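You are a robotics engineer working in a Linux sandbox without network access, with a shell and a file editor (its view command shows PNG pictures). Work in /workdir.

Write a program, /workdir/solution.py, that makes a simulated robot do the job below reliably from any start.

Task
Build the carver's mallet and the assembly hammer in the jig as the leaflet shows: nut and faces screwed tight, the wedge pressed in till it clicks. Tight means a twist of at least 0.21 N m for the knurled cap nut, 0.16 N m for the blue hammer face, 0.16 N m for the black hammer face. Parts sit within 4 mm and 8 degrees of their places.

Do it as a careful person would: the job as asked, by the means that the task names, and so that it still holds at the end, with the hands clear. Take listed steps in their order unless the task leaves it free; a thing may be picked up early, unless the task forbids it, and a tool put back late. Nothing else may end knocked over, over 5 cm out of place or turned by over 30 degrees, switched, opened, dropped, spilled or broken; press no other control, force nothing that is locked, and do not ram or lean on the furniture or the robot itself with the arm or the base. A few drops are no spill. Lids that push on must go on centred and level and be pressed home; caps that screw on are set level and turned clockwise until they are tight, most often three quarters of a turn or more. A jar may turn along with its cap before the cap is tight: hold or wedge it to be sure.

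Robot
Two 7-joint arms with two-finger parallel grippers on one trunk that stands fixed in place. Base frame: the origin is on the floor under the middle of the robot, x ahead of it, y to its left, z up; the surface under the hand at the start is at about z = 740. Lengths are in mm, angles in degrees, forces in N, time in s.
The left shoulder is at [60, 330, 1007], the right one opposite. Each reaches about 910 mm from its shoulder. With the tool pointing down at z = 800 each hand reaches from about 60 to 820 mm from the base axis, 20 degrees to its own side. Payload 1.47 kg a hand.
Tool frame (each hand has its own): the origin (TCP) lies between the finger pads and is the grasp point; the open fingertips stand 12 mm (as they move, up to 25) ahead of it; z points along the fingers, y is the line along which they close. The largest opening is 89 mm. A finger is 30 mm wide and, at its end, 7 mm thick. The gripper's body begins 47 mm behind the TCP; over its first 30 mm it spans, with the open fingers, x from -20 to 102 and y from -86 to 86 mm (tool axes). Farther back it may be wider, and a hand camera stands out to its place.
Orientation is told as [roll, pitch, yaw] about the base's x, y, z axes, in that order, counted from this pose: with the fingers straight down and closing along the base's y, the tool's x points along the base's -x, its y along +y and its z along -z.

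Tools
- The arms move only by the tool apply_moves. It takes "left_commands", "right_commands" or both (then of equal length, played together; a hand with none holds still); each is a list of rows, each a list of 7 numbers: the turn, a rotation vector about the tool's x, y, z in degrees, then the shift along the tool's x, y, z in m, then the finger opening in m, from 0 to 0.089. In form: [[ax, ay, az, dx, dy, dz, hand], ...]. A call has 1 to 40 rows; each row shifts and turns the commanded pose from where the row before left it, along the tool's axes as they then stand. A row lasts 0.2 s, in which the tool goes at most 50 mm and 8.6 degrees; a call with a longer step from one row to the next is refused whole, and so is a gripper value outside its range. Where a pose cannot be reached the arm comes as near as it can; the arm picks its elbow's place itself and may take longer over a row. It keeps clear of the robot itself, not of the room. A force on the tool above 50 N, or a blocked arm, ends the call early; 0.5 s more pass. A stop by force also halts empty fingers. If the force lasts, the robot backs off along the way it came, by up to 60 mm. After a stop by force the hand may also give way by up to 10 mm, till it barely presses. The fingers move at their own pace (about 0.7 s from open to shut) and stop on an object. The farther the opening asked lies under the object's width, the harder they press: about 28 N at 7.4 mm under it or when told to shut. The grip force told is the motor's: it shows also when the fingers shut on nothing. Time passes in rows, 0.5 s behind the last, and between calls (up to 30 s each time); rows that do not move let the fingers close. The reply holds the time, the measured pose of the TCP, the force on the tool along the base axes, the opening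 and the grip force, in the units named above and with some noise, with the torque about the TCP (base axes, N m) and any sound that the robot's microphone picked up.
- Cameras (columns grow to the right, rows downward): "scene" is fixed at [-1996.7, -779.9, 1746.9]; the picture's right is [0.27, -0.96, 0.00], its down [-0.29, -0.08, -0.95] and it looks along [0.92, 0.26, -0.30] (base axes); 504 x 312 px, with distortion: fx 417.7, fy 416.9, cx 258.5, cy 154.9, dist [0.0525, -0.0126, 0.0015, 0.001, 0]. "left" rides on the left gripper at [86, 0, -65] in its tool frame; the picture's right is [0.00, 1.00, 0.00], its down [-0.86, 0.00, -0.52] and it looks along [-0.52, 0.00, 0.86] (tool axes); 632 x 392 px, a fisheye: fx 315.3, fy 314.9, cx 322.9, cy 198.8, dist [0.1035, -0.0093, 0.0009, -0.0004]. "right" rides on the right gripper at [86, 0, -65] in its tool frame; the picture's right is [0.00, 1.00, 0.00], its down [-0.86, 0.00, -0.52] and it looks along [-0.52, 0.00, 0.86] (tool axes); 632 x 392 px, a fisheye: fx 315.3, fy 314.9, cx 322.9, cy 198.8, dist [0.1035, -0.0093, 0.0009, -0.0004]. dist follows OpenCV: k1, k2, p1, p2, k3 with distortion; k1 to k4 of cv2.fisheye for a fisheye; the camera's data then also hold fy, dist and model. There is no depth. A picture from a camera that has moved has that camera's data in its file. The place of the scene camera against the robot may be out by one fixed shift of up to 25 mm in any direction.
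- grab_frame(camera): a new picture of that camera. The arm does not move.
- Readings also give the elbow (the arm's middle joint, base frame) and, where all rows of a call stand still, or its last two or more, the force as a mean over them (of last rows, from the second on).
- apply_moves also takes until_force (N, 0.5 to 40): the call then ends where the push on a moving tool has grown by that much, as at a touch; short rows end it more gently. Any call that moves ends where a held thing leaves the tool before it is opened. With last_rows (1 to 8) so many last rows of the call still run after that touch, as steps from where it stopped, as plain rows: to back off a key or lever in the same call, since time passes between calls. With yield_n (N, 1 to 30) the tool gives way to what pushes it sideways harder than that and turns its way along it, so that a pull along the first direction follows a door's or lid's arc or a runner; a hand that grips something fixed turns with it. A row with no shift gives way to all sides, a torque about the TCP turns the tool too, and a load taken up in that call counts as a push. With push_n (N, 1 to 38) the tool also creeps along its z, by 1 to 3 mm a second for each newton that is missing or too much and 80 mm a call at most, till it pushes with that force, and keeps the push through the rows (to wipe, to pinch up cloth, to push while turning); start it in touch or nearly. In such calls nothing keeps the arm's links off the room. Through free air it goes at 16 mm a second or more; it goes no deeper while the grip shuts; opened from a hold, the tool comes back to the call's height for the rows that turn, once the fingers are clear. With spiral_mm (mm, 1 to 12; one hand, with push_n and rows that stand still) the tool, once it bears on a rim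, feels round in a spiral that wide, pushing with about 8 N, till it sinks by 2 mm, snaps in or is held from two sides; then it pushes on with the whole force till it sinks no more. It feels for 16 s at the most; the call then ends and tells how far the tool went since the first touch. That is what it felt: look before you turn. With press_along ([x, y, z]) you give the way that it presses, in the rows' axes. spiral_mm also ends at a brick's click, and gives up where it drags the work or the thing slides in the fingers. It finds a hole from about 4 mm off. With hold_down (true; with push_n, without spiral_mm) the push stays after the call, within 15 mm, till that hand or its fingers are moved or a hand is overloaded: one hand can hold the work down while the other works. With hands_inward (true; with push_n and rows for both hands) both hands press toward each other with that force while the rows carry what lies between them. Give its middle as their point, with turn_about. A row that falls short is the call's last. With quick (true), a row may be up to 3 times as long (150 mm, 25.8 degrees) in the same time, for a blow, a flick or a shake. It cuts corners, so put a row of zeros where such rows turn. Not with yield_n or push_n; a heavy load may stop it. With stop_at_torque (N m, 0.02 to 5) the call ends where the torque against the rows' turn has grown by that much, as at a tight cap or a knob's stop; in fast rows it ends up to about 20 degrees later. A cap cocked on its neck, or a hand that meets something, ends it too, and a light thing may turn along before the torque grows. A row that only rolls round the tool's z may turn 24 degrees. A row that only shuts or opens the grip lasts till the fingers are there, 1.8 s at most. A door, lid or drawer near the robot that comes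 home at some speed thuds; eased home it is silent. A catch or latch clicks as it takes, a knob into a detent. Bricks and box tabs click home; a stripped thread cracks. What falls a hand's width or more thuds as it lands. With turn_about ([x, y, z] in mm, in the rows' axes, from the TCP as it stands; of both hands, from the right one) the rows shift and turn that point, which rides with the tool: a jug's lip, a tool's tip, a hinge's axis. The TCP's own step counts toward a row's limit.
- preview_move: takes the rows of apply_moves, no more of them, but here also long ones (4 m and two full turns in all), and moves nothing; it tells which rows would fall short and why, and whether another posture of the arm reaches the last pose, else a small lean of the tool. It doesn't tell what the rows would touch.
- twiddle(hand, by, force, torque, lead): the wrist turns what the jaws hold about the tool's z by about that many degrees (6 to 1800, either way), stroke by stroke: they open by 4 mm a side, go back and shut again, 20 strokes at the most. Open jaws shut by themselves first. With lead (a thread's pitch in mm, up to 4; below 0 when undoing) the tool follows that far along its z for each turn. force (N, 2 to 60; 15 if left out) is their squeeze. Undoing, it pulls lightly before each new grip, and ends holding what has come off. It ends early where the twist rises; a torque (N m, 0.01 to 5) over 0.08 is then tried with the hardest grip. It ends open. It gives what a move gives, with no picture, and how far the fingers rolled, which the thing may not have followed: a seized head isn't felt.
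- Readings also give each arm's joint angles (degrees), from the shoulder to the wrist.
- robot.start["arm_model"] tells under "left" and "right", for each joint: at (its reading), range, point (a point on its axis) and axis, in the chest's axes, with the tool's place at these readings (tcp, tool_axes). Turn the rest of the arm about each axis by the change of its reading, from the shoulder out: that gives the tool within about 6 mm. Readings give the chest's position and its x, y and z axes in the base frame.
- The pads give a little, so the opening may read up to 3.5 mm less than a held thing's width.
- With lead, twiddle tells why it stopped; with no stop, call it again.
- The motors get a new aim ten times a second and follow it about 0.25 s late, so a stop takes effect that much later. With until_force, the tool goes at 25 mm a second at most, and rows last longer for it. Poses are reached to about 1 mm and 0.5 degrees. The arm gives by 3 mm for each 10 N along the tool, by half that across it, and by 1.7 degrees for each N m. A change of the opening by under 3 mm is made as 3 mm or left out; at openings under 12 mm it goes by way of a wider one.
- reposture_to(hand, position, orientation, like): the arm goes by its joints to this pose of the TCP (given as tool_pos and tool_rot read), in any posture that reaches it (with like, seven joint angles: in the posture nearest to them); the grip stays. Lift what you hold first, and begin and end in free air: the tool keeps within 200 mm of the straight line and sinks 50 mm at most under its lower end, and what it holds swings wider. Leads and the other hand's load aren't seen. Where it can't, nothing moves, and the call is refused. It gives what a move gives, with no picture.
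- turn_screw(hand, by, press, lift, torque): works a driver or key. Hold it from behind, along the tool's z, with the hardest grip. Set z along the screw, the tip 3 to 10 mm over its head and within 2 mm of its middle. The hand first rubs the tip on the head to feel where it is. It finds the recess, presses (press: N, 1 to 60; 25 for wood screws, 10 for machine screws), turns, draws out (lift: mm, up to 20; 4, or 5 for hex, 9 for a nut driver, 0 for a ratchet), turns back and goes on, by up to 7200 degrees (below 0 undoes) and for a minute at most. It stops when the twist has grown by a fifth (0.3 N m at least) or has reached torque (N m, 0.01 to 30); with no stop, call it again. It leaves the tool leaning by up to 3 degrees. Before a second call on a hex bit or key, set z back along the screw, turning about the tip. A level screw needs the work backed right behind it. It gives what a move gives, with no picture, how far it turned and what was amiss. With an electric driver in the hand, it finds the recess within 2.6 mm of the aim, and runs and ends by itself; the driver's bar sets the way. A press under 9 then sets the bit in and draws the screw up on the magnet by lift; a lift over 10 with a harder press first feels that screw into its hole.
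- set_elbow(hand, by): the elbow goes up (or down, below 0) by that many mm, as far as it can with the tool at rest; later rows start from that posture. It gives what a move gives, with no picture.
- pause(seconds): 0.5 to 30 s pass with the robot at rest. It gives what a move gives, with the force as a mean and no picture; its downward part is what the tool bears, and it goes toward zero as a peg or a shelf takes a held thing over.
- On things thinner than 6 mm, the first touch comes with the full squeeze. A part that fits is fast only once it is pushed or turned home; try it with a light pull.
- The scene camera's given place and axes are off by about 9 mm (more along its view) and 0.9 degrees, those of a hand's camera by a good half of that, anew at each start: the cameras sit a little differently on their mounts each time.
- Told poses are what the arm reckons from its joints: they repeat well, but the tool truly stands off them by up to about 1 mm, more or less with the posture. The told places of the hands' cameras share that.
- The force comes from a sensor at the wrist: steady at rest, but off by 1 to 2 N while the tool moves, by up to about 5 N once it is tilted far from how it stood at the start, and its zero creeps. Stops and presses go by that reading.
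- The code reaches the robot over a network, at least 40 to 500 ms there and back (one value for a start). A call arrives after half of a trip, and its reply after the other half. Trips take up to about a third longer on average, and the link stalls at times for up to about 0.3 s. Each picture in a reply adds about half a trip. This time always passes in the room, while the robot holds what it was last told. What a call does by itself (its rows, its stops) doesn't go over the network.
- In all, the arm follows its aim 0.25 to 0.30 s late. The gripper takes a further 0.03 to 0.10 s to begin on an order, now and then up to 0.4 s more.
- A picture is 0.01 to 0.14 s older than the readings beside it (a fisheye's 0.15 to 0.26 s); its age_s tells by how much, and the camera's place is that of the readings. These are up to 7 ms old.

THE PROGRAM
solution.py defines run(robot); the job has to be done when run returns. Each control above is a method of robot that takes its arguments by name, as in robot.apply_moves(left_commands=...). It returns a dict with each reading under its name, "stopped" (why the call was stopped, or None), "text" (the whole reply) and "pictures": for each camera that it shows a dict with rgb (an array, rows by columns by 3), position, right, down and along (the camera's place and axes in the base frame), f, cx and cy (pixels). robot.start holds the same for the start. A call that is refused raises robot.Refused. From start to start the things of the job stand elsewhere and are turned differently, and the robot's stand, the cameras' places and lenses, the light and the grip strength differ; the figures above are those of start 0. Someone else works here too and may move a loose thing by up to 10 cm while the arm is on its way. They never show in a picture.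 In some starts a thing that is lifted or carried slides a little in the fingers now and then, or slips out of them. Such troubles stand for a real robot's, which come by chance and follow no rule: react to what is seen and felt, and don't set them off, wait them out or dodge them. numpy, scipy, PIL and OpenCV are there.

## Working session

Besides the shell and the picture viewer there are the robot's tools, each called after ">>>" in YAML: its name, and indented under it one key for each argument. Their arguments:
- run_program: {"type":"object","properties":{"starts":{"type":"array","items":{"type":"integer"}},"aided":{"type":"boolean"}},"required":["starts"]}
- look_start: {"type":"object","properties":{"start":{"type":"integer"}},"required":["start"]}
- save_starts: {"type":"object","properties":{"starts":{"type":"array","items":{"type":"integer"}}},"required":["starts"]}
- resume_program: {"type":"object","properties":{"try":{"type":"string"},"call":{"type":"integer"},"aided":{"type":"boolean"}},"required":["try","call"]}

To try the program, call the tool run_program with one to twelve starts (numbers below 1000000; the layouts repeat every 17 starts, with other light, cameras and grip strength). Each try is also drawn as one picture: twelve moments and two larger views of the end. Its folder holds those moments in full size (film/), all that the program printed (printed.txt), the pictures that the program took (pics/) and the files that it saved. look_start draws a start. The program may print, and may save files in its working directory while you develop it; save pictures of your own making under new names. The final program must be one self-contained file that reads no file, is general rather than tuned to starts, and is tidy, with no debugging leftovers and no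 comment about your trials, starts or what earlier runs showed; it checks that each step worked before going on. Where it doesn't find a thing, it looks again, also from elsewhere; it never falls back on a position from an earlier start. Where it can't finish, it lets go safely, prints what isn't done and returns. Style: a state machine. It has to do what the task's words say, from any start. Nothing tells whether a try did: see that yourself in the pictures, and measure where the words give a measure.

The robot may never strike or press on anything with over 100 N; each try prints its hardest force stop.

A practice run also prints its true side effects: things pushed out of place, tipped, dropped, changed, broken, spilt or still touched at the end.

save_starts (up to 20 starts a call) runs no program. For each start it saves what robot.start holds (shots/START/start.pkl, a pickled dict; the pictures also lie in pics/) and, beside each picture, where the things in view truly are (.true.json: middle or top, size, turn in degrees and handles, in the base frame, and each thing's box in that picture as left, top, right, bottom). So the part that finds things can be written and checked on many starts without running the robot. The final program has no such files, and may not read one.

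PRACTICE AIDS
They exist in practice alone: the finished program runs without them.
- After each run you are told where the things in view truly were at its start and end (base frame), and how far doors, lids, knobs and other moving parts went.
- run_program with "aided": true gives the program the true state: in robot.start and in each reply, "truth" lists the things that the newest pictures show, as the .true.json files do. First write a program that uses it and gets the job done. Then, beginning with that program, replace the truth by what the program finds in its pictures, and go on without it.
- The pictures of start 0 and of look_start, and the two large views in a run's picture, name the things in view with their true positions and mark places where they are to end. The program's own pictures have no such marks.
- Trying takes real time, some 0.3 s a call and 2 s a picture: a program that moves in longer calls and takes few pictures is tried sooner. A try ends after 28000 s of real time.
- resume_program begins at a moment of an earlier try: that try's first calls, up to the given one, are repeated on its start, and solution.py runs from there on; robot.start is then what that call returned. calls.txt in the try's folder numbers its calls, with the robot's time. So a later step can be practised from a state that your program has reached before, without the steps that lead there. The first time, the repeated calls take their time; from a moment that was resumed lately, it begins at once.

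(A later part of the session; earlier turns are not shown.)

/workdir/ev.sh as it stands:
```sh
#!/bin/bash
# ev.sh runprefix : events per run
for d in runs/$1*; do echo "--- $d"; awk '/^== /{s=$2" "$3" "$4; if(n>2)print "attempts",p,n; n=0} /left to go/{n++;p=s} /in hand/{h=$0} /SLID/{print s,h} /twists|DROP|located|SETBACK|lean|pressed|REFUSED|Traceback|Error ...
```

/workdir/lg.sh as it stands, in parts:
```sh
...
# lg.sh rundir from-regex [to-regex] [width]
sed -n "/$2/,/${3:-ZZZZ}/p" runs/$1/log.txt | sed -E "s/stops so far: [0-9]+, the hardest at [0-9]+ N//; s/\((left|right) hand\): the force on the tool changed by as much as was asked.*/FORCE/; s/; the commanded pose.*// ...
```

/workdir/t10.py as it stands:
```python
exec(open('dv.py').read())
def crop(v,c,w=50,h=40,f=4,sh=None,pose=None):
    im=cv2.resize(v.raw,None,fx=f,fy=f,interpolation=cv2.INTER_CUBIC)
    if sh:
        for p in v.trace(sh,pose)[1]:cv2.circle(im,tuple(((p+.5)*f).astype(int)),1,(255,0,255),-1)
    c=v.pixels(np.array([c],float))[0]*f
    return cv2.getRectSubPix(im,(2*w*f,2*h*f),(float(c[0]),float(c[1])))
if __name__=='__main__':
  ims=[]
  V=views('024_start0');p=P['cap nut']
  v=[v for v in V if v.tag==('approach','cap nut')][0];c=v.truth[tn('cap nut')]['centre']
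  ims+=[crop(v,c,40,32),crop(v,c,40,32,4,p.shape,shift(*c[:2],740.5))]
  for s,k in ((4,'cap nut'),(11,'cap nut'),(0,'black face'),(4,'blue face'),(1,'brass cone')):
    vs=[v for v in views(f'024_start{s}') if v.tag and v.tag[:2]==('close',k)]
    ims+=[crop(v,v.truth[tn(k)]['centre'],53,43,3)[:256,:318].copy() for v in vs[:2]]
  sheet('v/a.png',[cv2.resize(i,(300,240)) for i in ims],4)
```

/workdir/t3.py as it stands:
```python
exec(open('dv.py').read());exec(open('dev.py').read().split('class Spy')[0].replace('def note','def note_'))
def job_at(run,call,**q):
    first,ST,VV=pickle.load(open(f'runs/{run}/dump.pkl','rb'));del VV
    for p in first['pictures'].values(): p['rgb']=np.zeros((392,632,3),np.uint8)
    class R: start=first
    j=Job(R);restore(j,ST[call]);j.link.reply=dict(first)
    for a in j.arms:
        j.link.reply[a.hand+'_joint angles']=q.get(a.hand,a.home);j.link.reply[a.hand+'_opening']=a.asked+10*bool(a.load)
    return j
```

>>> run_program:
  starts: [77,78,79,80,81,82,83,84,85,86,87,88]
  aided: true

```text
start 77: the program ran to its end; ended at 1255 s after 658 calls; force stops 0; side effects: none; picture: runs/027_start77/film.png
truly, at the start (base frame, mm): round mallet handle middle [473.0, 140.0, 770.0], turned -87.0 degrees; brass cone middle [346.0, 17.0, 747.0], turned -146.0 degrees; brown head ring middle [320.0, 266.0, 746.0], turned -117.0 degrees; cream head ring middle [643.0, 172.0, 749.0], turned 128.0 degrees; red head ring middle [468.0, 374.0, 745.0], turned -149.0 degrees; yellow head ring middle [555.0, 216.0, 749.0], turned -90.0 degrees; black head ring middle [569.0, 301.0, 745.0], turned -32.0 degrees; orange head ring middle [453.0, 233.0, 748.0], turned 34.0 degrees; brass disc middle [311.0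, 118.0, 744.0], turned -172.0 degrees; oval hammer handle middle [431.0, -225.0, 767.0], turned -80.0 degrees; oval steel collar middle [669.0, -132.0, 746.0], turned -102.0 degrees; banded hammer head middle [458.0, -370.0, 762.0], turned 23.0 degrees; knurled cap nut middle [348.0, -85.0, 750.0], turned 108.0 degrees; red wedge middle [472.0, -489.0, 747.0], turned -134.0 degrees; blue hammer face middle [721.0, -373.0, 752.0], turned -153.0 degrees; black hammer face middle [664.0, -269.0, 752.0], turned -93.0 degrees
truly, at the end (base frame, mm): round mallet handle middle [570.0, 20.0, 869.0], turned 132.0 degrees; brass cone middle [570.0, 20.0, 877.0], turned -170.0 degrees; brown head ring middle [570.0, 20.0, 890.0], turned -142.0 degrees; cream head ring middle [570.0, 20.0, 905.0], turned 163.0 degrees; red head ring middle [570.0, 21.0, 919.0], turned -143.0 degrees; yellow head ring middle [570.0, 20.0, 933.0], turned -69.0 degrees; black head ring middle [570.0, 20.0, 947.0], turned -103.0 degrees; orange head ring middle [570.0, 20.0, 960.0], turned 71.0 degrees; brass disc middle [569.0, 21.0, 972.0], turned 120.0 degrees; oval hammer handle middle [475.0, -120.0, 870.0], turned -89.0 degrees; banded hammer head middle [475.0, -121.0, 966.0], turned -178.0 degrees; knurled cap nut middle [570.0, 20.0, 986.0], turned -162.0 degrees; red wedge middle [475.0, -120.0, 986.0], turned 88.0 degrees; blue hammer face middle [475.0, -177.0, 966.0], turned -180.0 degrees; black hammer face middle [474.0, -64.0, 966.0], turned 0.0 degrees; slotted block middle [370.0, -350.0, 752.0], turned -90.0 degrees
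Setback: the black ring is not where it was.
Both tools are built.

start 78: the program ran to its end; ended at 1107 s after 640 calls; force stops 0; side effects: none; picture: runs/027_start78/film.png
truly, at the start (base frame, mm): round mallet handle middle [525.0, 167.0, 770.0], turned -80.0 degrees; brass cone middle [403.0, 439.0, 747.0], turned 102.0 degrees; brown head ring middle [477.0, 478.0, 746.0], turned 128.0 degrees; cream head ring middle [505.0, 355.0, 749.0], turned 106.0 degrees; red head ring middle [393.0, 297.0, 745.0], turned -151.0 degrees; yellow head ring middle [667.0, 279.0, 749.0], turned -159.0 degrees; black head ring middle [668.0, 410.0, 745.0], turned -150.0 degrees; orange head ring middle [505.0, 258.0, 748.0], turned 169.0 degrees; brass disc middle [358.0, 213.0, 744.0], turned 105.0 degrees; oval hammer handle middle [495.0, -192.0, 767.0], turned -94.0 degrees; oval steel collar middle [740.0, -95.0, 746.0], turned -114.0 degrees; banded hammer head middle [506.0, -309.0, 762.0], turned 7.0 degrees; knurled cap nut middle [361.0, -113.0, 750.0], turned -29.0 degrees; red wedge middle [396.0, 68.0, 747.0], turned 65.0 degrees; blue hammer face middle [692.0, -306.0, 752.0], turned 47.0 degrees; black hammer face middle [590.0, -311.0, 752.0], turned -101.0 degrees
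truly, at the end (base frame, mm): round mallet handle middle [620.0, 71.0, 869.0], turned 154.0 degrees; brass cone middle [620.0, 71.0, 877.0], turned 39.0 degrees; brown head ring middle [620.0, 71.0, 890.0], turned 48.0 degrees; cream head ring middle [620.0, 70.0, 905.0], turned 28.0 degrees; red head ring middle [620.0, 70.0, 919.0], turned -109.0 degrees; yellow head ring middle [620.0, 70.0, 933.0], turned 169.0 degrees; black head ring middle [620.0, 70.0, 947.0], turned 162.0 degrees; orange head ring middle [620.0, 71.0, 960.0], turned -179.0 degrees; brass disc middle [621.0, 71.0, 972.0], turned 162.0 degrees; oval hammer handle middle [525.0, -70.0, 870.0], turned -87.0 degrees; banded hammer head middle [524.0, -71.0, 966.0], turned 17.0 degrees; knurled cap nut middle [620.0, 71.0, 986.0], turned 81.0 degrees; red wedge middle [525.0, -70.0, 986.0], turned 92.0 degrees; blue hammer face middle [524.0, -127.0, 966.0], turned 0.0 degrees; black hammer face middle [524.0, -14.0, 966.0], turned 0.0 degrees; slotted block middle [420.0, -300.0, 752.0], turned -90.0 degrees
Setback: the brown ring is not where it was.
Both tools are built.

start 79: the program ran to its end; ended at 1247 s after 623 calls; force stops 0; side effects: none; picture: runs/027_start79/film.png
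truly, at the start (base frame, mm): round mallet handle middle [472.0, 130.0, 770.0], turned -91.0 degrees; brass cone middle [346.0, 224.0, 747.0], turned -162.0 degrees; brown head ring middle [456.0, 398.0, 746.0], turned 113.0 degrees; cream head ring middle [713.0, -55.0, 749.0], turned 11.0 degrees; red head ring middle [305.0, 148.0, 745.0], turned 87.0 degrees; yellow head ring middle [357.0, 25.0, 749.0], turned -144.0 degrees; black head ring middle [659.0, 169.0, 745.0], turned -90.0 degrees; orange head ring middle [552.0, 247.0, 748.0], turned 121.0 degrees; brass disc middle [301.0, -69.0, 744.0], turned -84.0 degrees; oval hammer handle middle [472.0, -234.0, 767.0], turned -110.0 degrees; oval steel collar middle [390.0, -74.0, 746.0], turned 161.0 degrees; banded hammer head middle [492.0, -397.0, 762.0], turned 9.0 degrees; knurled cap nut middle [299.0, -149.0, 750.0], turned 103.0 degrees; red wedge middle [301.0, -384.0, 747.0], turned 42.0 degrees; blue hammer face middle [716.0, -425.0, 752.0], turned 2.0 degrees; black hammer face middle [643.0, -258.0, 752.0], turned -130.0 degrees
truly, at the end (base frame, mm): round mallet handle middle [570.0, 20.0, 869.0], turned 128.0 degrees; brass cone middle [570.0, 21.0, 877.0], turned 170.0 degrees; brown head ring middle [569.0, 20.0, 890.0], turned 40.0 degrees; cream head ring middle [570.0, 20.0, 905.0], turned 118.0 degrees; red head ring middle [570.0, 20.0, 919.0], turned -1.0 degrees; yellow head ring middle [570.0, 20.0, 933.0], turned 174.0 degrees; black head ring middle [570.0, 20.0, 947.0], turned -116.0 degrees; orange head ring middle [570.0, 20.0, 960.0], turned 125.0 degrees; brass disc middle [570.0, 20.0, 972.0], turned -110.0 degrees; oval hammer handle middle [475.0, -120.0,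 870.0], turned 93.0 degrees; banded hammer head middle [474.0, -121.0, 966.0], turned 155.0 degrees; knurled cap nut middle [570.0, 20.0, 986.0], turned -166.0 degrees; red wedge middle [475.0, -120.0, 986.0], turned 90.0 degrees; blue hammer face middle [475.0, -177.0, 966.0], turned 0.0 degrees; black hammer face middle [474.0, -64.0, 966.0], turned -180.0 degrees; slotted block middle [370.0, -350.0, 752.0], turned -90.0 degrees
Both tools are built.

start 80: the program ran to its end; ended at 1379 s after 712 calls; force stops 0; side effects: none; picture: runs/027_start80/film.png
truly, at the start (base frame, mm): round mallet handle middle [572.0, 75.0, 770.0], turned -79.0 degrees; brass cone middle [750.0, 44.0, 747.0], turned -8.0 degrees; brown head ring middle [613.0, 366.0, 746.0], turned -122.0 degrees; cream head ring middle [790.0, -33.0, 749.0], turned 3.0 degrees; red head ring middle [573.0, 268.0, 745.0], turned -94.0 degrees; yellow head ring middle [597.0, 169.0, 749.0], turned -178.0 degrees; black head ring middle [660.0, 252.0, 745.0], turned -21.0 degrees; orange head ring middle [748.0, 296.0, 748.0], turned 165.0 degrees; brass disc middle [449.0, -81.0, 744.0], turned -36.0 degrees; oval hammer handle middle [604.0, -262.0, 767.0], turned -92.0 degrees; oval steel collar middle [741.0, -461.0, 746.0], turned 7.0 degrees; banded hammer head middle [587.0, -390.0, 762.0], turned 38.0 degrees; knurled cap nut middle [428.0, 186.0, 750.0], turned 52.0 degrees; red wedge middle [787.0, -330.0, 747.0], turned 96.0 degrees; blue hammer face middle [498.0, -524.0, 752.0], turned 173.0 degrees; black hammer face middle [675.0, -359.0, 752.0], turned -88.0 degrees
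truly, at the end (base frame, mm): round mallet handle middle [670.0, -30.0, 869.0], turned -78.0 degrees; cream head ring middle [670.0, -30.0, 905.0], turned -157.0 degrees; yellow head ring middle [670.0, -29.0, 933.0], turned 158.0 degrees; orange head ring middle [670.0, -29.0, 960.0], turned 125.0 degrees; oval hammer handle middle [575.0, -170.0, 870.0], turned -87.0 degrees; oval steel collar middle [574.0, -171.0, 938.0], turned 92.0 degrees; banded hammer head middle [574.0, -171.0, 966.0], turned -6.0 degrees; knurled cap nut middle [670.0, -30.0, 986.0], turned -45.0 degrees; red wedge middle [575.0, -170.0, 986.0], turned 90.0 degrees; blue hammer face middle [575.0, -227.0, 966.0], turned -179.0 degrees; black hammer face middle [574.0, -114.0, 966.0], turned -179.0 degrees; slotted block middle [470.0, -400.0, 752.0], turned -90.0 degrees
Setback: the wedge is not where it was.
Both tools are built.

start 81: the program ran to its end; ended at 1292 s after 731 calls; force stops 0; side effects: none; picture: runs/027_start81/film.png
truly, at the start (base frame, mm): round mallet handle middle [523.0, 230.0, 770.0], turned -91.0 degrees; brass cone middle [391.0, 81.0, 747.0], turned 104.0 degrees; brown head ring middle [708.0, 319.0, 746.0], turned -107.0 degrees; cream head ring middle [761.0, -43.0, 749.0], turned -152.0 degrees; red head ring middle [598.0, 325.0, 745.0], turned 176.0 degrees; yellow head ring middle [465.0, 453.0, 749.0], turned -63.0 degrees; black head ring middle [618.0, 446.0, 745.0], turned -83.0 degrees; orange head ring middle [371.0, 537.0, 748.0], turned -169.0 degrees; brass disc middle [456.0, 313.0, 744.0], turned 37.0 degrees; oval hammer handle middle [499.0, -131.0, 767.0], turned -96.0 degrees; oval steel collar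 middle [393.0, 156.0, 746.0], turned -44.0 degrees; banded hammer head middle [511.0, -259.0, 762.0], turned 13.0 degrees; knurled cap nut middle [402.0, -30.0, 750.0], turned 127.0 degrees; red wedge middle [589.0, -232.0, 747.0], turned -3.0 degrees; blue hammer face middle [586.0, -323.0, 752.0], turned -6.0 degrees; black hammer face middle [726.0, -198.0, 752.0], turned -75.0 degrees
truly, at the end (base frame, mm): round mallet handle middle [620.0, 120.0, 869.0], turned 154.0 degrees; brass cone middle [620.0, 119.0, 877.0], turned 100.0 degrees; brown head ring middle [620.0, 120.0, 890.0], turned 160.0 degrees; cream head ring middle [620.0, 119.0, 905.0], turned -171.0 degrees; red head ring middle [620.0, 120.0, 919.0], turned 173.0 degrees; yellow head ring middle [620.0, 120.0, 933.0], turned -141.0 degrees; black head ring middle [620.0, 120.0, 947.0], turned -117.0 degrees; orange head ring middle [620.0, 120.0, 960.0], turned 82.0 degrees; brass disc middle [620.0, 120.0, 972.0], turned 19.0 degrees; oval hammer handle middle [525.0, -20.0, 870.0], turned -87.0 degrees; banded hammer head middle [524.0, -21.0, 966.0], turned -39.0 degrees; knurled cap nut middle [620.0, 120.0, 986.0], turned -136.0 degrees; red wedge middle [525.0, -20.0, 986.0], turned 94.0 degrees; blue hammer face middle [524.0, -77.0, 966.0], turned 0.0 degrees; black hammer face middle [525.0, 36.0, 966.0], turned 180.0 degrees; slotted block middle [420.0, -250.0, 752.0], turned -90.0 degrees
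Setback: the brass disc has slid in the fingers.
Both tools are built.

start 82: the program ran to its end; ended at 1188 s after 663 calls; force stops 0; side effects: none; picture: runs/027_start82/film.png
truly, at the start (base frame, mm): round mallet handle middle [547.0, 138.0, 770.0], turned -91.0 degrees; brass cone middle [617.0, 316.0, 747.0], turned 72.0 degrees; brown head ring middle [694.0, 257.0, 746.0], turned -65.0 degrees; cream head ring middle [388.0, 362.0, 749.0], turned -64.0 degrees; red head ring middle [489.0, 270.0, 745.0], turned -80.0 degrees; yellow head ring middle [715.0, 117.0, 749.0], turned -6.0 degrees; black head ring middle [616.0, 234.0, 745.0], turned -178.0 degrees; orange head ring middle [726.0, -101.0, 748.0], turned -105.0 degrees; brass disc middle [396.0, 21.0, 744.0], turned 175.0 degrees; oval hammer handle middle [484.0, -244.0, 767.0], turned -91.0 degrees; oval steel collar middle [377.0, 257.0, 746.0], turned 99.0 degrees; banded hammer head middle [510.0, -408.0, 762.0], turned 39.0 degrees; knurled cap nut middle [529.0, 203.0, 750.0], turned 92.0 degrees; red wedge middle [594.0, -379.0, 747.0], turned -109.0 degrees; blue hammer face middle [676.0, -247.0, 752.0], turned 82.0 degrees; black hammer face middle [712.0, -330.0, 752.0], turned -61.0 degrees
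truly, at the end (base frame, mm): round mallet handle middle [620.0, 21.0, 869.0], turned 153.0 degrees; brass cone middle [620.0, 20.0, 877.0], turned 54.0 degrees; brown head ring middle [620.0, 21.0, 890.0], turned -99.0 degrees; cream head ring middle [620.0, 21.0, 905.0], turned -111.0 degrees; red head ring middle [620.0, 21.0, 919.0], turned -54.0 degrees; yellow head ring middle [620.0, 20.0, 933.0], turned -25.0 degrees; black head ring middle [620.0, 21.0, 947.0], turned 163.0 degrees; orange head ring middle [620.0, 21.0, 960.0], turned -110.0 degrees; brass disc middle [619.0, 21.0, 972.0], turned 140.0 degrees; oval hammer handle middle [525.0, -120.0, 870.0], turned -88.0 degrees; banded hammer head middle [524.0, -121.0, 966.0], turned -26.0 degrees; red wedge middle [525.0, -120.0, 986.0], turned 94.0 degrees; blue hammer face middle [525.0, -177.0, 966.0], turned -180.0 degrees; black hammer face middle [524.0, -64.0, 966.0], turned 0.0 degrees; slotted block middle [420.0, -350.0, 752.0], turned -90.0 degrees
Setback: the fingers met something on the way to the cream ring.
Both tools are built.

start 83: the program ran to its end; ended at 1824 s after 890 calls; force stops 0; side effects: none; picture: runs/027_start83/film.png
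truly, at the start (base frame, mm): round mallet handle middle [535.0, 174.0, 770.0], turned -93.0 degrees; brass cone middle [712.0, 318.0, 747.0], turned 144.0 degrees; brown head ring middle [616.0, 366.0, 746.0], turned 108.0 degrees; cream head ring middle [705.0, 219.0, 749.0], turned 31.0 degrees; red head ring middle [601.0, 279.0, 745.0], turned -17.0 degrees; yellow head ring middle [699.0, 60.0, 749.0], turned 138.0 degrees; black head ring middle [514.0, 277.0, 745.0], turned 116.0 degrees; orange head ring middle [403.0, 293.0, 748.0], turned 132.0 degrees; brass disc middle [363.0, 147.0, 744.0], turned -28.0 degrees; oval hammer handle middle [554.0, -200.0, 767.0], turned -83.0 degrees; oval steel collar middle [389.0, 63.0, 746.0], turned -98.0 degrees; banded hammer head middle [517.0, -340.0, 762.0], turned 8.0 degrees; knurled cap nut middle [422.0, -67.0, 750.0], turned 135.0 degrees; red wedge middle [340.0, -281.0, 747.0], turned 64.0 degrees; blue hammer face middle [736.0, -260.0, 752.0], turned -179.0 degrees; black hammer face middle [595.0, -302.0, 752.0], turned -115.0 degrees
truly, at the end (base frame, mm): round mallet handle middle [620.0, 71.0, 869.0], turned 152.0 degrees; brass cone middle [620.0, 71.0, 877.0], turned 50.0 degrees; brown head ring middle [620.0, 70.0, 890.0], turned 59.0 degrees; cream head ring middle [620.0, 71.0, 905.0], turned 13.0 degrees; red head ring middle [620.0, 71.0, 919.0], turned -65.0 degrees; yellow head ring middle [620.0, 70.0, 933.0], turned 74.0 degrees; black head ring middle [620.0, 71.0, 947.0], turned 127.0 degrees; orange head ring middle [620.0, 70.0, 960.0], turned 174.0 degrees; brass disc middle [620.0, 70.0, 972.0], turned -92.0 degrees; oval hammer handle middle [525.0, -70.0, 870.0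], turned -89.0 degrees; banded hammer head middle [524.0, -71.0, 966.0], turned -7.0 degrees; knurled cap nut middle [620.0, 70.0, 986.0], turned -131.0 degrees; red wedge middle [525.0, -70.0, 986.0], turned 88.0 degrees; blue hammer face middle [524.0, -127.0, 966.0], turned 0.0 degrees; black hammer face middle [524.0, -14.0, 966.0], turned 0.0 degrees; slotted block middle [420.0, -300.0, 752.0], turned -90.0 degrees
Setback: the black face is not where it was.
Setback: the blue face is not in the fingers.
Setback: the right arm was stopped on its way: stopped in row 9 (right hand): the held thing left the tool; the commanded pose is now the measured one.
Both tools are built.

start 84: the program ran to its end; ended at 1656 s after 910 calls; force stops 0; side effects: none; picture: runs/027_start84/film.png
truly, at the start (base frame, mm): round mallet handle middle [444.0, 178.0, 770.0], turned -80.0 degrees; brass cone middle [529.0, 346.0, 747.0], turned 35.0 degrees; brown head ring middle [502.0, 447.0, 746.0], turned -46.0 degrees; cream head ring middle [595.0, 260.0, 749.0], turned -96.0 degrees; red head ring middle [387.0, 372.0, 745.0], turned 11.0 degrees; yellow head ring middle [308.0, 387.0, 749.0], turned 93.0 degrees; black head ring middle [358.0, 478.0, 745.0], turned 152.0 degrees; orange head ring middle [378.0, 265.0, 748.0], turned -97.0 degrees; brass disc middle [335.0, 3.0, 744.0], turned -98.0 degrees; oval hammer handle middle [455.0, -194.0, 767.0], turned -88.0 degrees; oval steel collar middle [361.0, -83.0, 746.0], turned -38.0 degrees; banded hammer head middle [484.0, -308.0, 762.0], turned 31.0 degrees; knurled cap nut middle [640.0, 183.0, 750.0], turned -178.0 degrees; red wedge middle [651.0, -401.0, 747.0], turned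 121.0 degrees; blue hammer face middle [485.0, -426.0, 752.0], turned 89.0 degrees; black hammer face middle [583.0, -318.0, 752.0], turned -115.0 degrees
truly, at the end (base frame, mm): round mallet handle middle [570.0, 70.0, 869.0], turned 140.0 degrees; brass cone middle [570.0, 70.0, 877.0], turned 7.0 degrees; brown head ring middle [570.0, 70.0, 890.0], turned 150.0 degrees; cream head ring middle [569.0, 70.0, 905.0], turned -95.0 degrees; red head ring middle [570.0, 70.0, 919.0], turned -154.0 degrees; yellow head ring middle [570.0, 70.0, 933.0], turned 138.0 degrees; black head ring middle [570.0, 70.0, 946.0], turned 168.0 degrees; orange head ring middle [569.0, 70.0, 959.0], turned -52.0 degrees; brass disc middle [570.0, 70.0, 971.0], turned -127.0 degrees; oval hammer handle middle [475.0, -70.0, 870.0], turned -88.0 degrees; oval steel collar middle [361.0, -83.0, 746.0], turned -38.0 degrees; banded hammer head middle [484.0, -308.0, 762.0], turned 31.0 degrees; knurled cap nut middle [340.0, 59.0, 750.0], turned 53.0 degrees; red wedge middle [651.0, -401.0, 747.0], turned 121.0 degrees; blue hammer face middle [485.0, -426.0, 752.0], turned 89.0 degrees; black hammer face middle [583.0, -318.0, 752.0], turned -115.0 degrees
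Setback: the brass cone is not in the fingers.
Setback: the left arm was stopped on its way: stopped in row 10 (left hand): the held thing left the tool; the commanded pose is now the measured one.
Setback: the left arm was stopped on its way: stopped in row 5 (left hand): the held thing left the tool; the commanded pose is now the measured one.
Setback: the right arm was stopped on its way: stopped in row 7 (right hand): the held thing left the tool; the commanded pose is now the measured one.
Setback: the cap nut does not go in.
Setback: the cap nut has slid in the fingers.
Not done: the cap nut is not in its place; the collar is not in its place; the hammer head is not in its place; the wedge is not in its place; the black face is not in its place; the blue face is not in its place.

start 85: the program ran to its end; ended at 1396 s after 766 calls; force stops 0; side effects: none; picture: runs/027_start85/film.png
truly, at the start (base frame, mm): round mallet handle middle [575.0, 132.0, 770.0], turned -84.0 degrees; brass cone middle [655.0, 282.0, 747.0], turned -17.0 degrees; brown head ring middle [472.0, 303.0, 746.0], turned 63.0 degrees; cream head ring middle [747.0, 55.0, 749.0], turned -97.0 degrees; red head ring middle [555.0, 351.0, 745.0], turned -122.0 degrees; yellow head ring middle [818.0, -15.0, 749.0], turned -93.0 degrees; black head ring middle [560.0, 265.0, 745.0], turned -100.0 degrees; orange head ring middle [455.0, -34.0, 748.0], turned -78.0 degrees; brass disc middle [422.0, 165.0, 744.0], turned -103.0 degrees; oval hammer handle middle [607.0, -241.0, 767.0], turned -93.0 degrees; oval steel collar middle [459.0, -139.0, 746.0], turned -64.0 degrees; banded hammer head middle [590.0, -366.0, 762.0], turned 3.0 degrees; knurled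 cap nut middle [439.0, -232.0, 750.0], turned -155.0 degrees; red wedge middle [679.0, -449.0, 747.0], turned -144.0 degrees; blue hammer face middle [805.0, -273.0, 752.0], turned -109.0 degrees; black hammer face middle [673.0, -357.0, 752.0], turned -87.0 degrees
truly, at the end (base frame, mm): round mallet handle middle [670.0, 20.0, 869.0], turned 155.0 degrees; oval hammer handle middle [575.0, -120.0, 870.0], turned -88.0 degrees; oval steel collar middle [575.0, -121.0, 938.0], turned 91.0 degrees; banded hammer head middle [574.0, -121.0, 966.0], turned -5.0 degrees; red wedge middle [575.0, -120.0, 986.0], turned 93.0 degrees; blue hammer face middle [575.0, -177.0, 966.0], turned -180.0 degrees; black hammer face middle [574.0, -64.0, 966.0], turned -180.0 degrees; slotted block middle [470.0, -350.0, 752.0], turned -90.0 degrees
Setback: the cream ring is not in the fingers.
Setback: the fingers met something on the way to the cream ring.
Both tools are built.

start 86: the program ran to its end; ended at 1380 s after 696 calls; force stops 0; side effects: none; picture: runs/027_start86/film.png
truly, at the start (base frame, mm): round mallet handle middle [488.0, 25.0, 770.0], turned -94.0 degrees; brass cone middle [356.0, 304.0, 747.0], turned -122.0 degrees; brown head ring middle [353.0, 229.0, 746.0], turned 8.0 degrees; cream head ring middle [671.0, 96.0, 749.0], turned 150.0 degrees; red head ring middle [317.0, -2.0, 745.0], turned -108.0 degrees; yellow head ring middle [715.0, -85.0, 749.0], turned -133.0 degrees; black head ring middle [475.0, 227.0, 745.0], turned -149.0 degrees; orange head ring middle [423.0, 124.0, 748.0], turned -62.0 degrees; brass disc middle [533.0, 105.0, 744.0], turned -72.0 degrees; oval hammer handle middle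 [526.0, -362.0, 767.0], turned -90.0 degrees; oval steel collar middle [354.0, -302.0, 746.0], turned 69.0 degrees; banded hammer head middle [466.0, -465.0, 762.0], turned 26.0 degrees; knurled cap nut middle [345.0, 149.0, 750.0], turned 120.0 degrees; red wedge middle [373.0, -129.0, 747.0], turned -11.0 degrees; blue hammer face middle [557.0, -598.0, 752.0], turned -174.0 degrees; black hammer face middle [623.0, -443.0, 752.0], turned -62.0 degrees
truly, at the end (base frame, mm): round mallet handle middle [570.0, -80.0, 869.0], turned 140.0 degrees; brass cone middle [569.0, -80.0, 877.0], turned 116.0 degrees; brown head ring middle [569.0, -80.0, 890.0], turned 51.0 degrees; cream head ring middle [570.0, -80.0, 905.0], turned 119.0 degrees; red head ring middle [570.0, -80.0, 919.0], turned -154.0 degrees; yellow head ring middle [570.0, -80.0, 933.0], turned -134.0 degrees; black head ring middle [569.0, -80.0, 947.0], turned -136.0 degrees; orange head ring middle [570.0, -80.0, 960.0], turned -34.0 degrees; brass disc middle [569.0, -80.0, 972.0], turned -73.0 degrees; oval hammer handle middle [475.0, -220.0, 870.0], turned 92.0 degrees; banded hammer head middle [474.0, -221.0, 966.0], turned 10.0 degrees; knurled cap nut middle [570.0, -80.0, 986.0], turned 158.0 degrees; red wedge middle [475.0, -220.0, 986.0], turned -85.0 degrees; blue hammer face middle [474.0, -277.0, 966.0], turned 180.0 degrees; black hammer face middle [474.0, -164.0, 966.0], turned 0.0 degrees; slotted block middle [370.0, -450.0, 752.0], turned -90.0 degrees
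Setback: the black face is not in the fingers.
Setback: the black face is not in the fingers.
Both tools are built.

start 87: the program ran to its end; ended at 1596 s after 849 calls; force stops 0; side effects: none; picture: runs/027_start87/film.png
truly, at the start (base frame, mm): round mallet handle middle [589.0, 70.0, 770.0], turned -91.0 degrees; brass cone middle [426.0, 125.0, 747.0], turned -73.0 degrees; brown head ring middle [648.0, 256.0, 746.0], turned 54.0 degrees; cream head ring middle [643.0, 147.0, 749.0], turned 114.0 degrees; red head ring middle [435.0, 244.0, 745.0], turned 136.0 degrees; yellow head ring middle [823.0, -40.0, 749.0], turned -145.0 degrees; black head ring middle [473.0, 340.0, 745.0], turned -93.0 degrees; orange head ring middle [543.0, 249.0, 748.0], turned -167.0 degrees; brass disc middle [429.0, -30.0, 744.0], turned 125.0 degrees; oval hammer handle middle [516.0, -275.0, 767.0], turned -86.0 degrees; oval steel collar middle [424.0, -179.0, 746.0], turned 129.0 degrees; banded hammer head middle [563.0, -422.0, 762.0], turned 42.0 degrees; knurled cap nut middle [794.0, -118.0, 750.0], turned -165.0 degrees; red wedge middle [672.0, -518.0, 747.0], turned -109.0 degrees; blue hammer face middle [869.0, -235.0, 752.0], turned -49.0 degrees; black hammer face middle [676.0, -291.0, 752.0], turned -94.0 degrees
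truly, at the end (base frame, mm): round mallet handle middle [670.0, -29.0, 869.0], turned -81.0 degrees; cream head ring middle [670.0, -29.0, 905.0], turned 101.0 degrees; yellow head ring middle [670.0, -29.0, 933.0], turned -156.0 degrees; orange head ring middle [670.0, -29.0, 960.0], turned -164.0 degrees; brass disc middle [670.0, -29.0, 972.0], turned 98.0 degrees; oval hammer handle middle [575.0, -170.0, 870.0], turned -88.0 degrees; oval steel collar middle [575.0, -170.0, 938.0], turned 90.0 degrees; banded hammer head middle [575.0, -171.0, 966.0], turned -1.0 degrees; knurled cap nut middle [670.0, -29.0, 986.0], turned -154.0 degrees; red wedge middle [575.0, -170.0, 986.0], turned 90.0 degrees; blue hammer face middle [575.0, -227.0, 966.0], turned -179.0 degrees; black hammer face middle [574.0, -114.0, 966.0], turned -180.0 degrees; slotted block middle [470.0, -400.0, 752.0], turned -90.0 degrees
Setback: the right arm was stopped on its way: stopped in row 6 (right hand): the held thing left the tool; the commanded pose is now the measured one.
Setback: the right arm was stopped on its way: stopped in row 8 (right hand): the held thing left the tool; the commanded pose is now the measured one.
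Both tools are built.

start 88: the program ran to its end; ended at 1887 s after 1005 calls; force stops 0; side effects: none; picture: runs/027_start88/film.png
truly, at the start (base frame, mm): round mallet handle middle [528.0, 186.0, 770.0], turned -85.0 degrees; brass cone middle [463.0, 471.0, 747.0], turned -102.0 degrees; brown head ring middle [636.0, 318.0, 746.0], turned -3.0 degrees; cream head ring middle [740.0, 354.0, 749.0], turned 68.0 degrees; red head ring middle [686.0, 490.0, 745.0], turned -147.0 degrees; yellow head ring middle [551.0, 376.0, 749.0], turned -16.0 degrees; black head ring middle [711.0, 186.0, 745.0], turned -80.0 degrees; orange head ring middle [477.0, 289.0, 748.0], turned -73.0 degrees; brass disc middle [402.0, 86.0, 744.0], turned -17.0 degrees; oval hammer handle middle [625.0, -182.0, 767.0], turned -103.0 degrees; oval steel collar middle [471.0, 72.0, 746.0], turned -121.0 degrees; banded hammer head middle [565.0, -338.0, 762.0], turned 21.0 degrees; knurled cap nut middle [438.0, -72.0, 750.0], turned -59.0 degrees; red wedge middle [462.0, -206.0, 747.0], turned -14.0 degrees; blue hammer face middle [815.0, -129.0, 752.0], turned 21.0 degrees; black hammer face middle [793.0, -212.0, 752.0], turned -121.0 degrees
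truly, at the end (base frame, mm): round mallet handle middle [670.0, 70.0, 869.0], turned 144.0 degrees; brass cone middle [670.0, 70.0, 877.0], turned -99.0 degrees; brown head ring middle [669.0, 70.0, 890.0], turned -48.0 degrees; cream head ring middle [670.0, 70.0, 905.0], turned 25.0 degrees; red head ring middle [670.0, 70.0, 919.0], turned 156.0 degrees; yellow head ring middle [670.0, 70.0, 933.0], turned -29.0 degrees; black head ring middle [669.0, 70.0, 947.0], turned -99.0 degrees; oval hammer handle middle [575.0, -69.0, 870.0], turned -89.0 degrees; oval steel collar middle [576.0, -69.0, 938.0], turned -91.0 degrees; banded hammer head middle [575.0, -69.0, 966.0], turned 166.0 degrees; knurled cap nut middle [670.0, 70.0, 986.0], turned -20.0 degrees; red wedge middle [575.0, -69.0, 986.0], turned 91.0 degrees; blue hammer face middle [575.0, -130.0, 966.0], turned 0.0 degrees; black hammer face middle [575.0, -13.0, 966.0], turned 0.0 degrees; slotted block middle [470.0, -300.0, 752.0], turned -90.0 degrees
Setback: the right arm was stopped on its way: stopped in row 6 (right hand): the held thing left the tool; the commanded pose is now the measured one.
Setback: the black ring is not in the fingers.
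Setback: the right arm was stopped on its way: stopped in row 6 (right hand): the held thing left the tool; the commanded pose is now the measured one.
Setback: the thread of the blue face has not caught.
Setback: the blue face is not in sight.
Not done: the blue face is not tight.
```

```bash
cd /workdir; ./ev.sh 027_start84 200 | grep -E "nut" | cut -c1-150; grep -E "^== (put_down|take) cap" runs/027_start84/log.txt | cut -c4-50 | tr '\n' ';'; echo; ./ev.sh 027_start88 200 | grep -E "face" | cut -c1-150; grep -B9 -A12 "has not caught" runs/027_start88/log.txt | sed -E "s/stops so far: [0-9]+, the hardest at [0-9]+ N//; s/\((left|right) hand\): the force on the tool changed by as much as was asked.*/FORCE/; s/; the commanded pose.*//; s/'//g; s/ +/ /g; s/q \[[^]]*\]//; s/press_along: \[[^]]*\]//" | cut -c1-190
```

```text
bring cap nut 382 heard: thud stopped in row 10 (left hand): the held thing left the tool; the commanded pose is now the measured one
bring cap nut SETBACK the left arm was stopped on its way: stopped in row 10 (left hand): the held thing left the tool; the commanded pose is now the 
search cap nut located cap nut 1.034 [662.54 150.93 749.6 ] tilt 180.0 2
search cap nut located cap nut 0.819 [662.7 150.13 748.72] tilt 177.671 3
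bring cap nut SETBACK the left arm was stopped on its way: stopped in row 5 (left hand): the held thing left the tool; the commanded pose is now the m
search cap nut located cap nut 0.586 [339.9 62.25 755.02] tilt 90.781 2
search cap nut located cap nut 0.573 [339.74 62.75 756.3 ] tilt 90.0 3
search cap nut located cap nut 0.624 [ 356.87 -194.17 758.04] tilt 84.444 5
search cap nut located cap nut 0.524 [ 357.68 -209.16 759.55] tilt 84.726 3
search cap nut located cap nut 0.573 [ 272.5 -181.77 758.25] tilt 57.405 8
search cap nut located cap nut 0.252 [ 274.31 -137.87 819.03] tilt 86.955 3
search cap nut located cap nut 0.541 [274.08 98.71 761.15] tilt 56.688 11
search cap nut located cap nut 0.366 [328.49 60.75 751.35] tilt 146.214 3
bring cap nut SETBACK the right arm was stopped on its way: stopped in row 7 (right hand): the held thing left the tool; the commanded pose is now the
search cap nut located cap nut 1.143 [354.79 100.14 749.6 ] tilt 180.0 2
search cap nut located cap nut 0.991 [355.15 99.86 749.6 ] tilt 180.0 3
bring cap nut in hand [ 3.08 -0.32 -2.39] [-0.03 -7.24 -0.12] 0.678
search cap nut located cap nut 0.766 [346.57 67.17 755.33] tilt 88.187 2
search cap nut located cap nut 0.624 [346. 67.27 754.56] tilt 89.873 3
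bring cap nut in hand [ 5.14 -0.27 -5.37] [0.1 2.16 0.04] 0.734
insert cap nut SETBACK the cap nut does not go in
attempts insert cap nut 12
search cap nut located cap nut 1.121 [340.27 59.51 749.6 ] tilt 180.0 2
search cap nut located cap nut 0.742 [339.68 59.4 755.41] tilt 8.127 3
bring cap nut in hand [ 0.99 -0.19 -2.11] [ 0.18 9.4 -0.02] 0.73
bring cap nut SETBACK the cap nut has slid in the fingers
search cap nut located cap nut 1.165 [335.13 60.83 749.6 ] tilt 180.0 2
search cap nut located cap nut 0.678 [335.24 60.87 749.6 ] tilt 180.0 3
search cap nut located cap nut 0.759 [362.69 64.29 750.6 ] tilt 0.0 2
search cap nut located cap nut 0.985 [361.4 64.36 749.6 ] tilt 180.0 3
bring cap nut in hand [-5.99 0.59 5.19] [ 0.12 -0.59 -0.32] 0.687
search cap nut located cap nut 0.613 [338.72 60.42 756.3 ] tilt 90.0 2
search cap nut located cap nut 0.658 [338.53 60.35 756.3 ] tilt 90.0 3
take cap nut left tilt 0 after call 378 cpu 41;take cap nut left tilt 127 after call 417 cpu 8;take cap nut right tilt 60 after call 542 cpu 1;take cap nut left tilt 120 after call 580 cpu 2;put_down cap nut left tilt 120 after call 590 c;take cap nut left tilt 60 after call 627 cpu 24;put_down cap nut left tilt 60 after call 634 cp;take cap nut left tilt 25 after call 640 cpu 24;put_down cap nut left tilt 25 after call 694 cp;take cap nut left tilt 0 after call 737 cpu 264;put_down cap nut left tilt 0 after call 750 cpu;take cap nut right tilt 145 after call 797 cpu ;put_down cap nut right tilt 145 after call 808 ;take cap nut right tilt 145 after call 847 cpu ;put_down cap nut right tilt 145 after call 860 ;take cap nut right tilt 60 after call 890 cpu 3;put_down cap nut right tilt 60 after call 897 c;
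bring blue face SETBACK the right arm was stopped on its way: stopped in row 6 (right hand): the held thing left the tool; the commanded pose is now t
search blue face located blue face 1.059 [823.49 11.05 752.74] tilt 180.0 2
search blue face located blue face 1.077 [823.13 11.02 752.74] tilt 180.0 3
bring blue face in hand [1.78 0.39 0.57] [0.25 9.98 0.2 ] 0.679
search blue face located blue face 1.131 [ 422.12 -191.01 752.74] tilt 180.0 2
search blue face located blue face 1.063 [ 421.79 -190.75 752.74] tilt 180.0 3
steady black face lean [-0.12 -0.12 0.65] [0.1 0.01 0.12] 0.698
screw black face twists [0.28 0.31] to go -6.61 [-2.03 0.55 0.32]
search blue face located blue face 0.81 [ 558.4 -257.24 762.68] tilt 97.5 2
search blue face located blue face 0.829 [ 558.7 -257.31 762.41] tilt 97.969 3
bring blue face SETBACK the right arm was stopped on its way: stopped in row 6 (right hand): the held thing left the tool; the commanded pose is now t
search blue face located blue face 0.67 [402.17 -12.3 752.74] tilt 0.0 2
search blue face located blue face 0.722 [401.4 -11.94 751.15] tilt 1.702 3
steady blue face lean [0.29 0.87 0.69] [-0.33 0.03 -0.39] 0.773
screw blue face SETBACK the thread of the blue face has not caught
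search blue face located blue face 0.413 [ 575.12 -129.52 967.12] tilt 90.598 2
search blue face located blue face 0.44 [ 575.91 -107.61 796.4 ] tilt 99.504 3
search blue face located blue face 0.405 [ 534.92 -108.05 775.84] tilt 90.0 5
search blue face located blue face 0.0 [ 574.9 -126.69 965.66] tilt 89.991 3
search blue face located blue face 0.31 [ 599.3 -110.13 775.84] tilt 90.0 8
search blue face SETBACK the blue face is not in sight
search blue face located blue face 0.399 [655.51 -92.76 775.66] tilt 59.336 2
search blue face located blue face 0.012 [ 584.23 -130.26 974.01] tilt 75.928 3
search blue face located blue face 0.595 [ 571.21 -126.62 970.62] tilt 91.445 5
search blue face located blue face 0.787 [ 575.23 -129.03 964.71] tilt 90.226 3
 # look 
== insert blue face right tilt 0 after call 855 cpu 105
856 1600.0 apply r 1 [574.1, -156.8, 965.1] F [-0.9, -1.5, -1.5] M [0.14, 0.04, -0.07] o 45.6 25.0 
857 1601.8 apply r 5 {until_force: 8, yield_n: 2} [575.3, -140.3, 965.4] F [-1.0, -8.2, -0.3] M [0.27, 0.06, 0.11] o 45.6 25.5 
 # left to go [ 1.3 -0.43 -0.55]
== screw blue face right tilt 0 after call 857 cpu 105
858 1607.7 apply r 25 {quick: False, push_n: 14.198794441606069} [578.6, -136.5, 966.5] F [-0.7, -14.0, 1.1] M [0.08, 0.01, -0.01] o 45.6 25.0 
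 # caught at [ 3.31 -1.09 -6.86] [-0.07 1.31 -0.01] 8.199 5.801
859 1611.5 apply r 15 {until_force: 10.80055295030771} [573.8, -147.8, 966.5] F [-1.2, 8.2, -0.6] M [0.02, 0.02, -0.16] o 45.6 25.5 
 # SETBACK the thread of the blue face has not caught
== recover blue face right tilt 0 after call 859 cpu 105
860 1613.1 apply r 3 {until_force: 10} [571.9, -151.5, 965.4] F [-0.5, -0.9, -1.8] M [0.15, 0.04, -0.02] o 45.6 25.8 stopped in row 2 FORCE
861 1614.3 apply r 1 [572.0, -151.6, 965.8] F [-0.7, -1.9, -0.6] M [0.08, 0.04, -0.04] o 55.6 0.2 
862 1615.5 apply r 2 [571.8, -182.1, 965.7] F [-0.3, -1.7, -0.8] M [0.11, 0.04, 0.01] o 55.6 0.1 
863 1616.7 apply l 1 [571.1, -78.5, 973.9] F [1.0, -0.5, -0.4] M [0.07, 0.16, -0.01] o 60.0 0.0 
864 1618.3 apply l 4 [571.0, -78.5, 1025.3] F [0.9, -0.7, -0.7] M [0.1, 0.14, -0.01] o 60.0 0.2 
== choose after call 864 cpu 105
== search blue face right tilt 0 after call 864 cpu 105
865 1619.5 apply r 1 [571.9, -181.8, 965.6] F [-0.5, -1.9, -1.0] M [0.14, 0.04, -0.02] o 87.6 0.0 
866 1622.4 apply l 10 [537.9, 224.0, 1106.8] F [0.8, -0.3, -0.8] M [0.05, 0.11, -0.01] o 60.0 0.0 
867 1623.9 repos l [522.6, 249.3, 1102.3] F [0.4, -0.8, -0.3] M [0.12, 0.07, 0.01] o 60.0 0.1 
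868 1627.4 apply l 10 [329.9, 517.7, 1100.5] F [0.8, -0.9, -0.1] M [0.13, 0.12, -0.01] o 60.0 0.0 
```

```bash
cd /workdir && for d in runs/027_*; do awk '/^== insert/{n=$3} /left to go/{l=$0} /caught at/{c=$0; getline; sub(/.*go/,"",l); sub(/.*caught at/,"",c); print n,l,c, ($0~/stopped in row/)?gensub(/.*stopped in row ([0-9]+).*/,"r\\1",1):"NO"}' $d/log.txt 2>/dev/null || echo awkfail; done | sed -E 's/ +/ /g' | head -40
```

```text
cap [-0.29 -1.27 8.6 ] [-0.59 -1.19 5.1 ] [-0.3 0.53 0.05] 0.201 4.798 r8
black [0.19 0.38 2.27] [-0.18 1.23 -3.13] [ 0.83 -0.4 0.01] -0.5 6.0 r11
blue [ 1.27 -0.16 2.26] [ 2.43 -0.76 -3.73] [ 0.36 -0.78 0.02] 1.101 5.999 r12
cap [-0.23 -2.59 8.62] [-0.72 -2.33 4.72] [-1.26 1.63 0.03] 0.3 3.899 r7
black [0.69 0.91 1.97] [ 0.22 1.86 -3.63] [ 1.57 -0.08 0.03] -0.699 6.101 r12
blue [ 1.59 -0.65 3.66] [ 1.5 -1.47 -3.34] [-2.65 0.84 0.05] -0.303 4.897 r12
cap [-0.01 -0.72 8.78] [-0.57 -0.64 5.38] [-1.87 1.24 0.06] 0.099 5.098 r8
black [ 0.9 -0.23 4.45] [-0.51 1.11 -1.44] [ 0.53 -0.06 0.02] 0.2 5.4 r10
blue [1.73 0.25 1.6 ] [ 2.26 -0.04 -4.29] [-2.14 1.71 -0.02] 0.2 5.798 r12
cap [-0.43 -0.31 9.11] [-0.76 -0.45 6.11] [ 0.75 -0.09 -0.07] 0.6 5.4 r9
black [1. 1.54 1.25] [-0.5 1.57 -3.75] [-1.46 1.18 0.07] 2.695 4.702 r11
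blue [ 1.49 -0.2 1.93] [ 3.12 -0.89 -5.46] [-1.6 2.65 0.04] -0.304 6.199 r14
cap [-0.29 -0.81 8.79] [-0.83 -0.65 5.48] [-0.74 0.84 0.04] 0.1 4.299 r8
black [-0.68 0.9 2.33] [-1.56 1.3 -2.97] [0. 1.04 0.03] 0.6 5.798 r13
blue [ 1.62 -0.38 2.97] [ 2.18 -0.98 -3.43] [-3.51 1.56 0.02] 0.991 6.197 r14
cap [ 0.16 -0.61 8.27] [-0.17 -0.46 4.67] [-0.87 -0.23 0.03] -0.0 3.7 r8
black [0.12 1.49 3.33] [-0.08 2.42 -4.67] [ 0.59 -0.66 -0.04] -1.5 6.201 r11
blue [-0.3 -0.91 3.59] [ 0.82 -1.65 -2.4 ] [-0.27 0.16 0.06] 0.299 5.601 r12
cap [-0.64 -0.33 8.57] [-1.1 -0.13 5.36] [-0.27 -0.17 0.04] 0.102 4.997 r8
black [0.78 0.12 2.81] [ 0.13 1.2 -2.21] [-0.4 -0.41 0.05] -2.999 5.8 r9
blue [ 1.07 -0.72 3.84] [ 2.58 -1.27 -2.26] [2.37 2.32 0.04] -0.4 5.904 r13
cap [-0.36 -0.38 8.79] [-0.56 -0.59 5.77] [-0.83 0.59 -0. ] 0.202 5.095 r9
black [0.96 0.96 2.01] [-0.15 1.82 -4.59] [1.09 0.19 0.03] 1.5 6.0 r13
blue [ 1.83 -0.69 1.71] [ 2.69 -1.91 -5.38] [-3.06 -0.36 0.09] 7.196 5.6 r14
cap [-0.13 -0.14 8.85] [-1.15 -0.55 5.15] [-0.13 0.77 0.05] 1.0 4.2 r7
black [0.78 0.81 3.64] [ 0.71 1.32 -4.16] [ 2.18 -2.73 0.08] 0.6 5.801 r11
blue [0.95 0.02 2.48] [ 2.08 -0.54 -2.92] [-0.5 -0.86 0.04] 1.1 5.8 r11
cap [-0.33 -0.63 8.84] [-0.97 -1.32 6.02] [-0.01 0.58 0.03] 0.1 5.2 r9
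black [0.68 1.88 2.23] [-0.29 1.96 -3.07] [-1.13 -1.95 0.01] 0.999 4.804 r11
blue [ 1.53 -0.69 3.33] [ 1.67 -0.78 -3.67] [-2.2 -1.16 0.04] 6.996 5.401 r14
cap [ 1.01 -0.29 9.53] [ 0.61 -0.4 6.43] [-0.57 -0.36 -0.02] -0.299 4.598 r8
black [-1.15 0.92 3.24] [-2.13 1.02 -3.36] [ 0.81 -0.43 0.04] -0.299 5.1 r12
blue [ 1.3 -0.43 -0.55] [ 3.31 -1.09 -6.86] [-0.07 1.31 -0.01] 8.199 5.801 NO
```

```bash
cd /workdir && export OMP_NUM_THREADS=1; timeout 550 python3 t21.py "027_start84:cap nut:3" "027_start84:cap nut:4" "027_start84:cap nut:5" "027_start84:cap nut:7" 2>&1 | cut -c1-200
```

```text
027_start84:cap nut:3 0.6405951023015134 [340.08  68.8  755.79] 85.89803044444972 {'centre': [341.0, 68.0, 756.0], 'yaw': 74.0, 'tilt': 90, 'foot_top_z': [735.0, 777.0]}
     [  0.64 340.08  68.8  755.79  85.9    0.71   1.    64.53   1.14   1.     1.  ]
     [  0.62 346.09  67.23 754.82  89.46   0.71   0.97  57.     1.56   1.     1.  ]
     [  0.45 343.84  67.78 753.85 100.1    0.56   1.    64.3    2.68   1.     1.  ]
     [  0.43 345.18  67.36 753.63  90.29   0.54   0.99  57.     2.67   1.     1.  ]
027_start84:cap nut:4 0.7482665486326804 [339.71  59.43 755.23] 7.721710837013295 {'centre': [340.0, 59.0, 750.0], 'yaw': -142.0, 'tilt': 180, 'foot_top_z': [740.0, 760.0]}
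     [  0.75 339.71  59.43 755.23   7.72   0.81   1.   102.    -2.63   1.     1.  ]
     [  0.74 339.7   59.41 755.37   7.86   0.81   1.   102.    -2.74   1.     1.  ]
     [  0.67 339.59  60.22 749.03 172.41   0.76   1.   115.23   1.28   1.     0.85]
     [  0.66 339.75  60.32 749.06 172.13   0.76   1.   114.3    1.27   1.     0.85]
027_start84:cap nut:5 0.6782732342813753 [335.25  60.86 749.6 ] 180.0 {'centre': [335.0, 60.0, 750.0], 'yaw': -142.0, 'tilt': 180, 'foot_top_z': [740.0, 760.0]}
     [  0.64 334.87  61.03 755.94   6.25   0.81   1.   102.    -3.71   1.     1.  ]
     [  0.64 334.88  61.05 755.94   6.13   0.81   1.   101.    -3.74   1.     1.  ]
     [  0.67 334.28  61.54 749.9  172.01   0.77   1.   111.77   0.39   1.     0.85]
     [  0.67 333.53  61.38 750.24 167.7    0.76   1.   114.53   0.43   1.     0.85]
027_start84:cap nut:7 0.644776292572141 [338.56  60.34 756.3 ] 90.0 {'centre': [338.0, 60.0, 756.0], 'yaw': 105.0, 'tilt': 90, 'foot_top_z': [735.0, 777.0]}
     [  0.62 338.55  59.91 754.22  87.85   0.75   1.    61.1    2.44   1.     1.  ]
     [  0.62 338.56  59.92 754.25  87.71   0.75   1.    61.1    2.43   1.     1.  ]
     [  0.45 336.79  60.25 755.53 106.68   0.47   0.98  83.3    0.84   1.     1.  ]
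     [  0.39 336.88  59.17 753.58 148.71   0.45   0.87 109.8   -1.37   1.     0.85]
```

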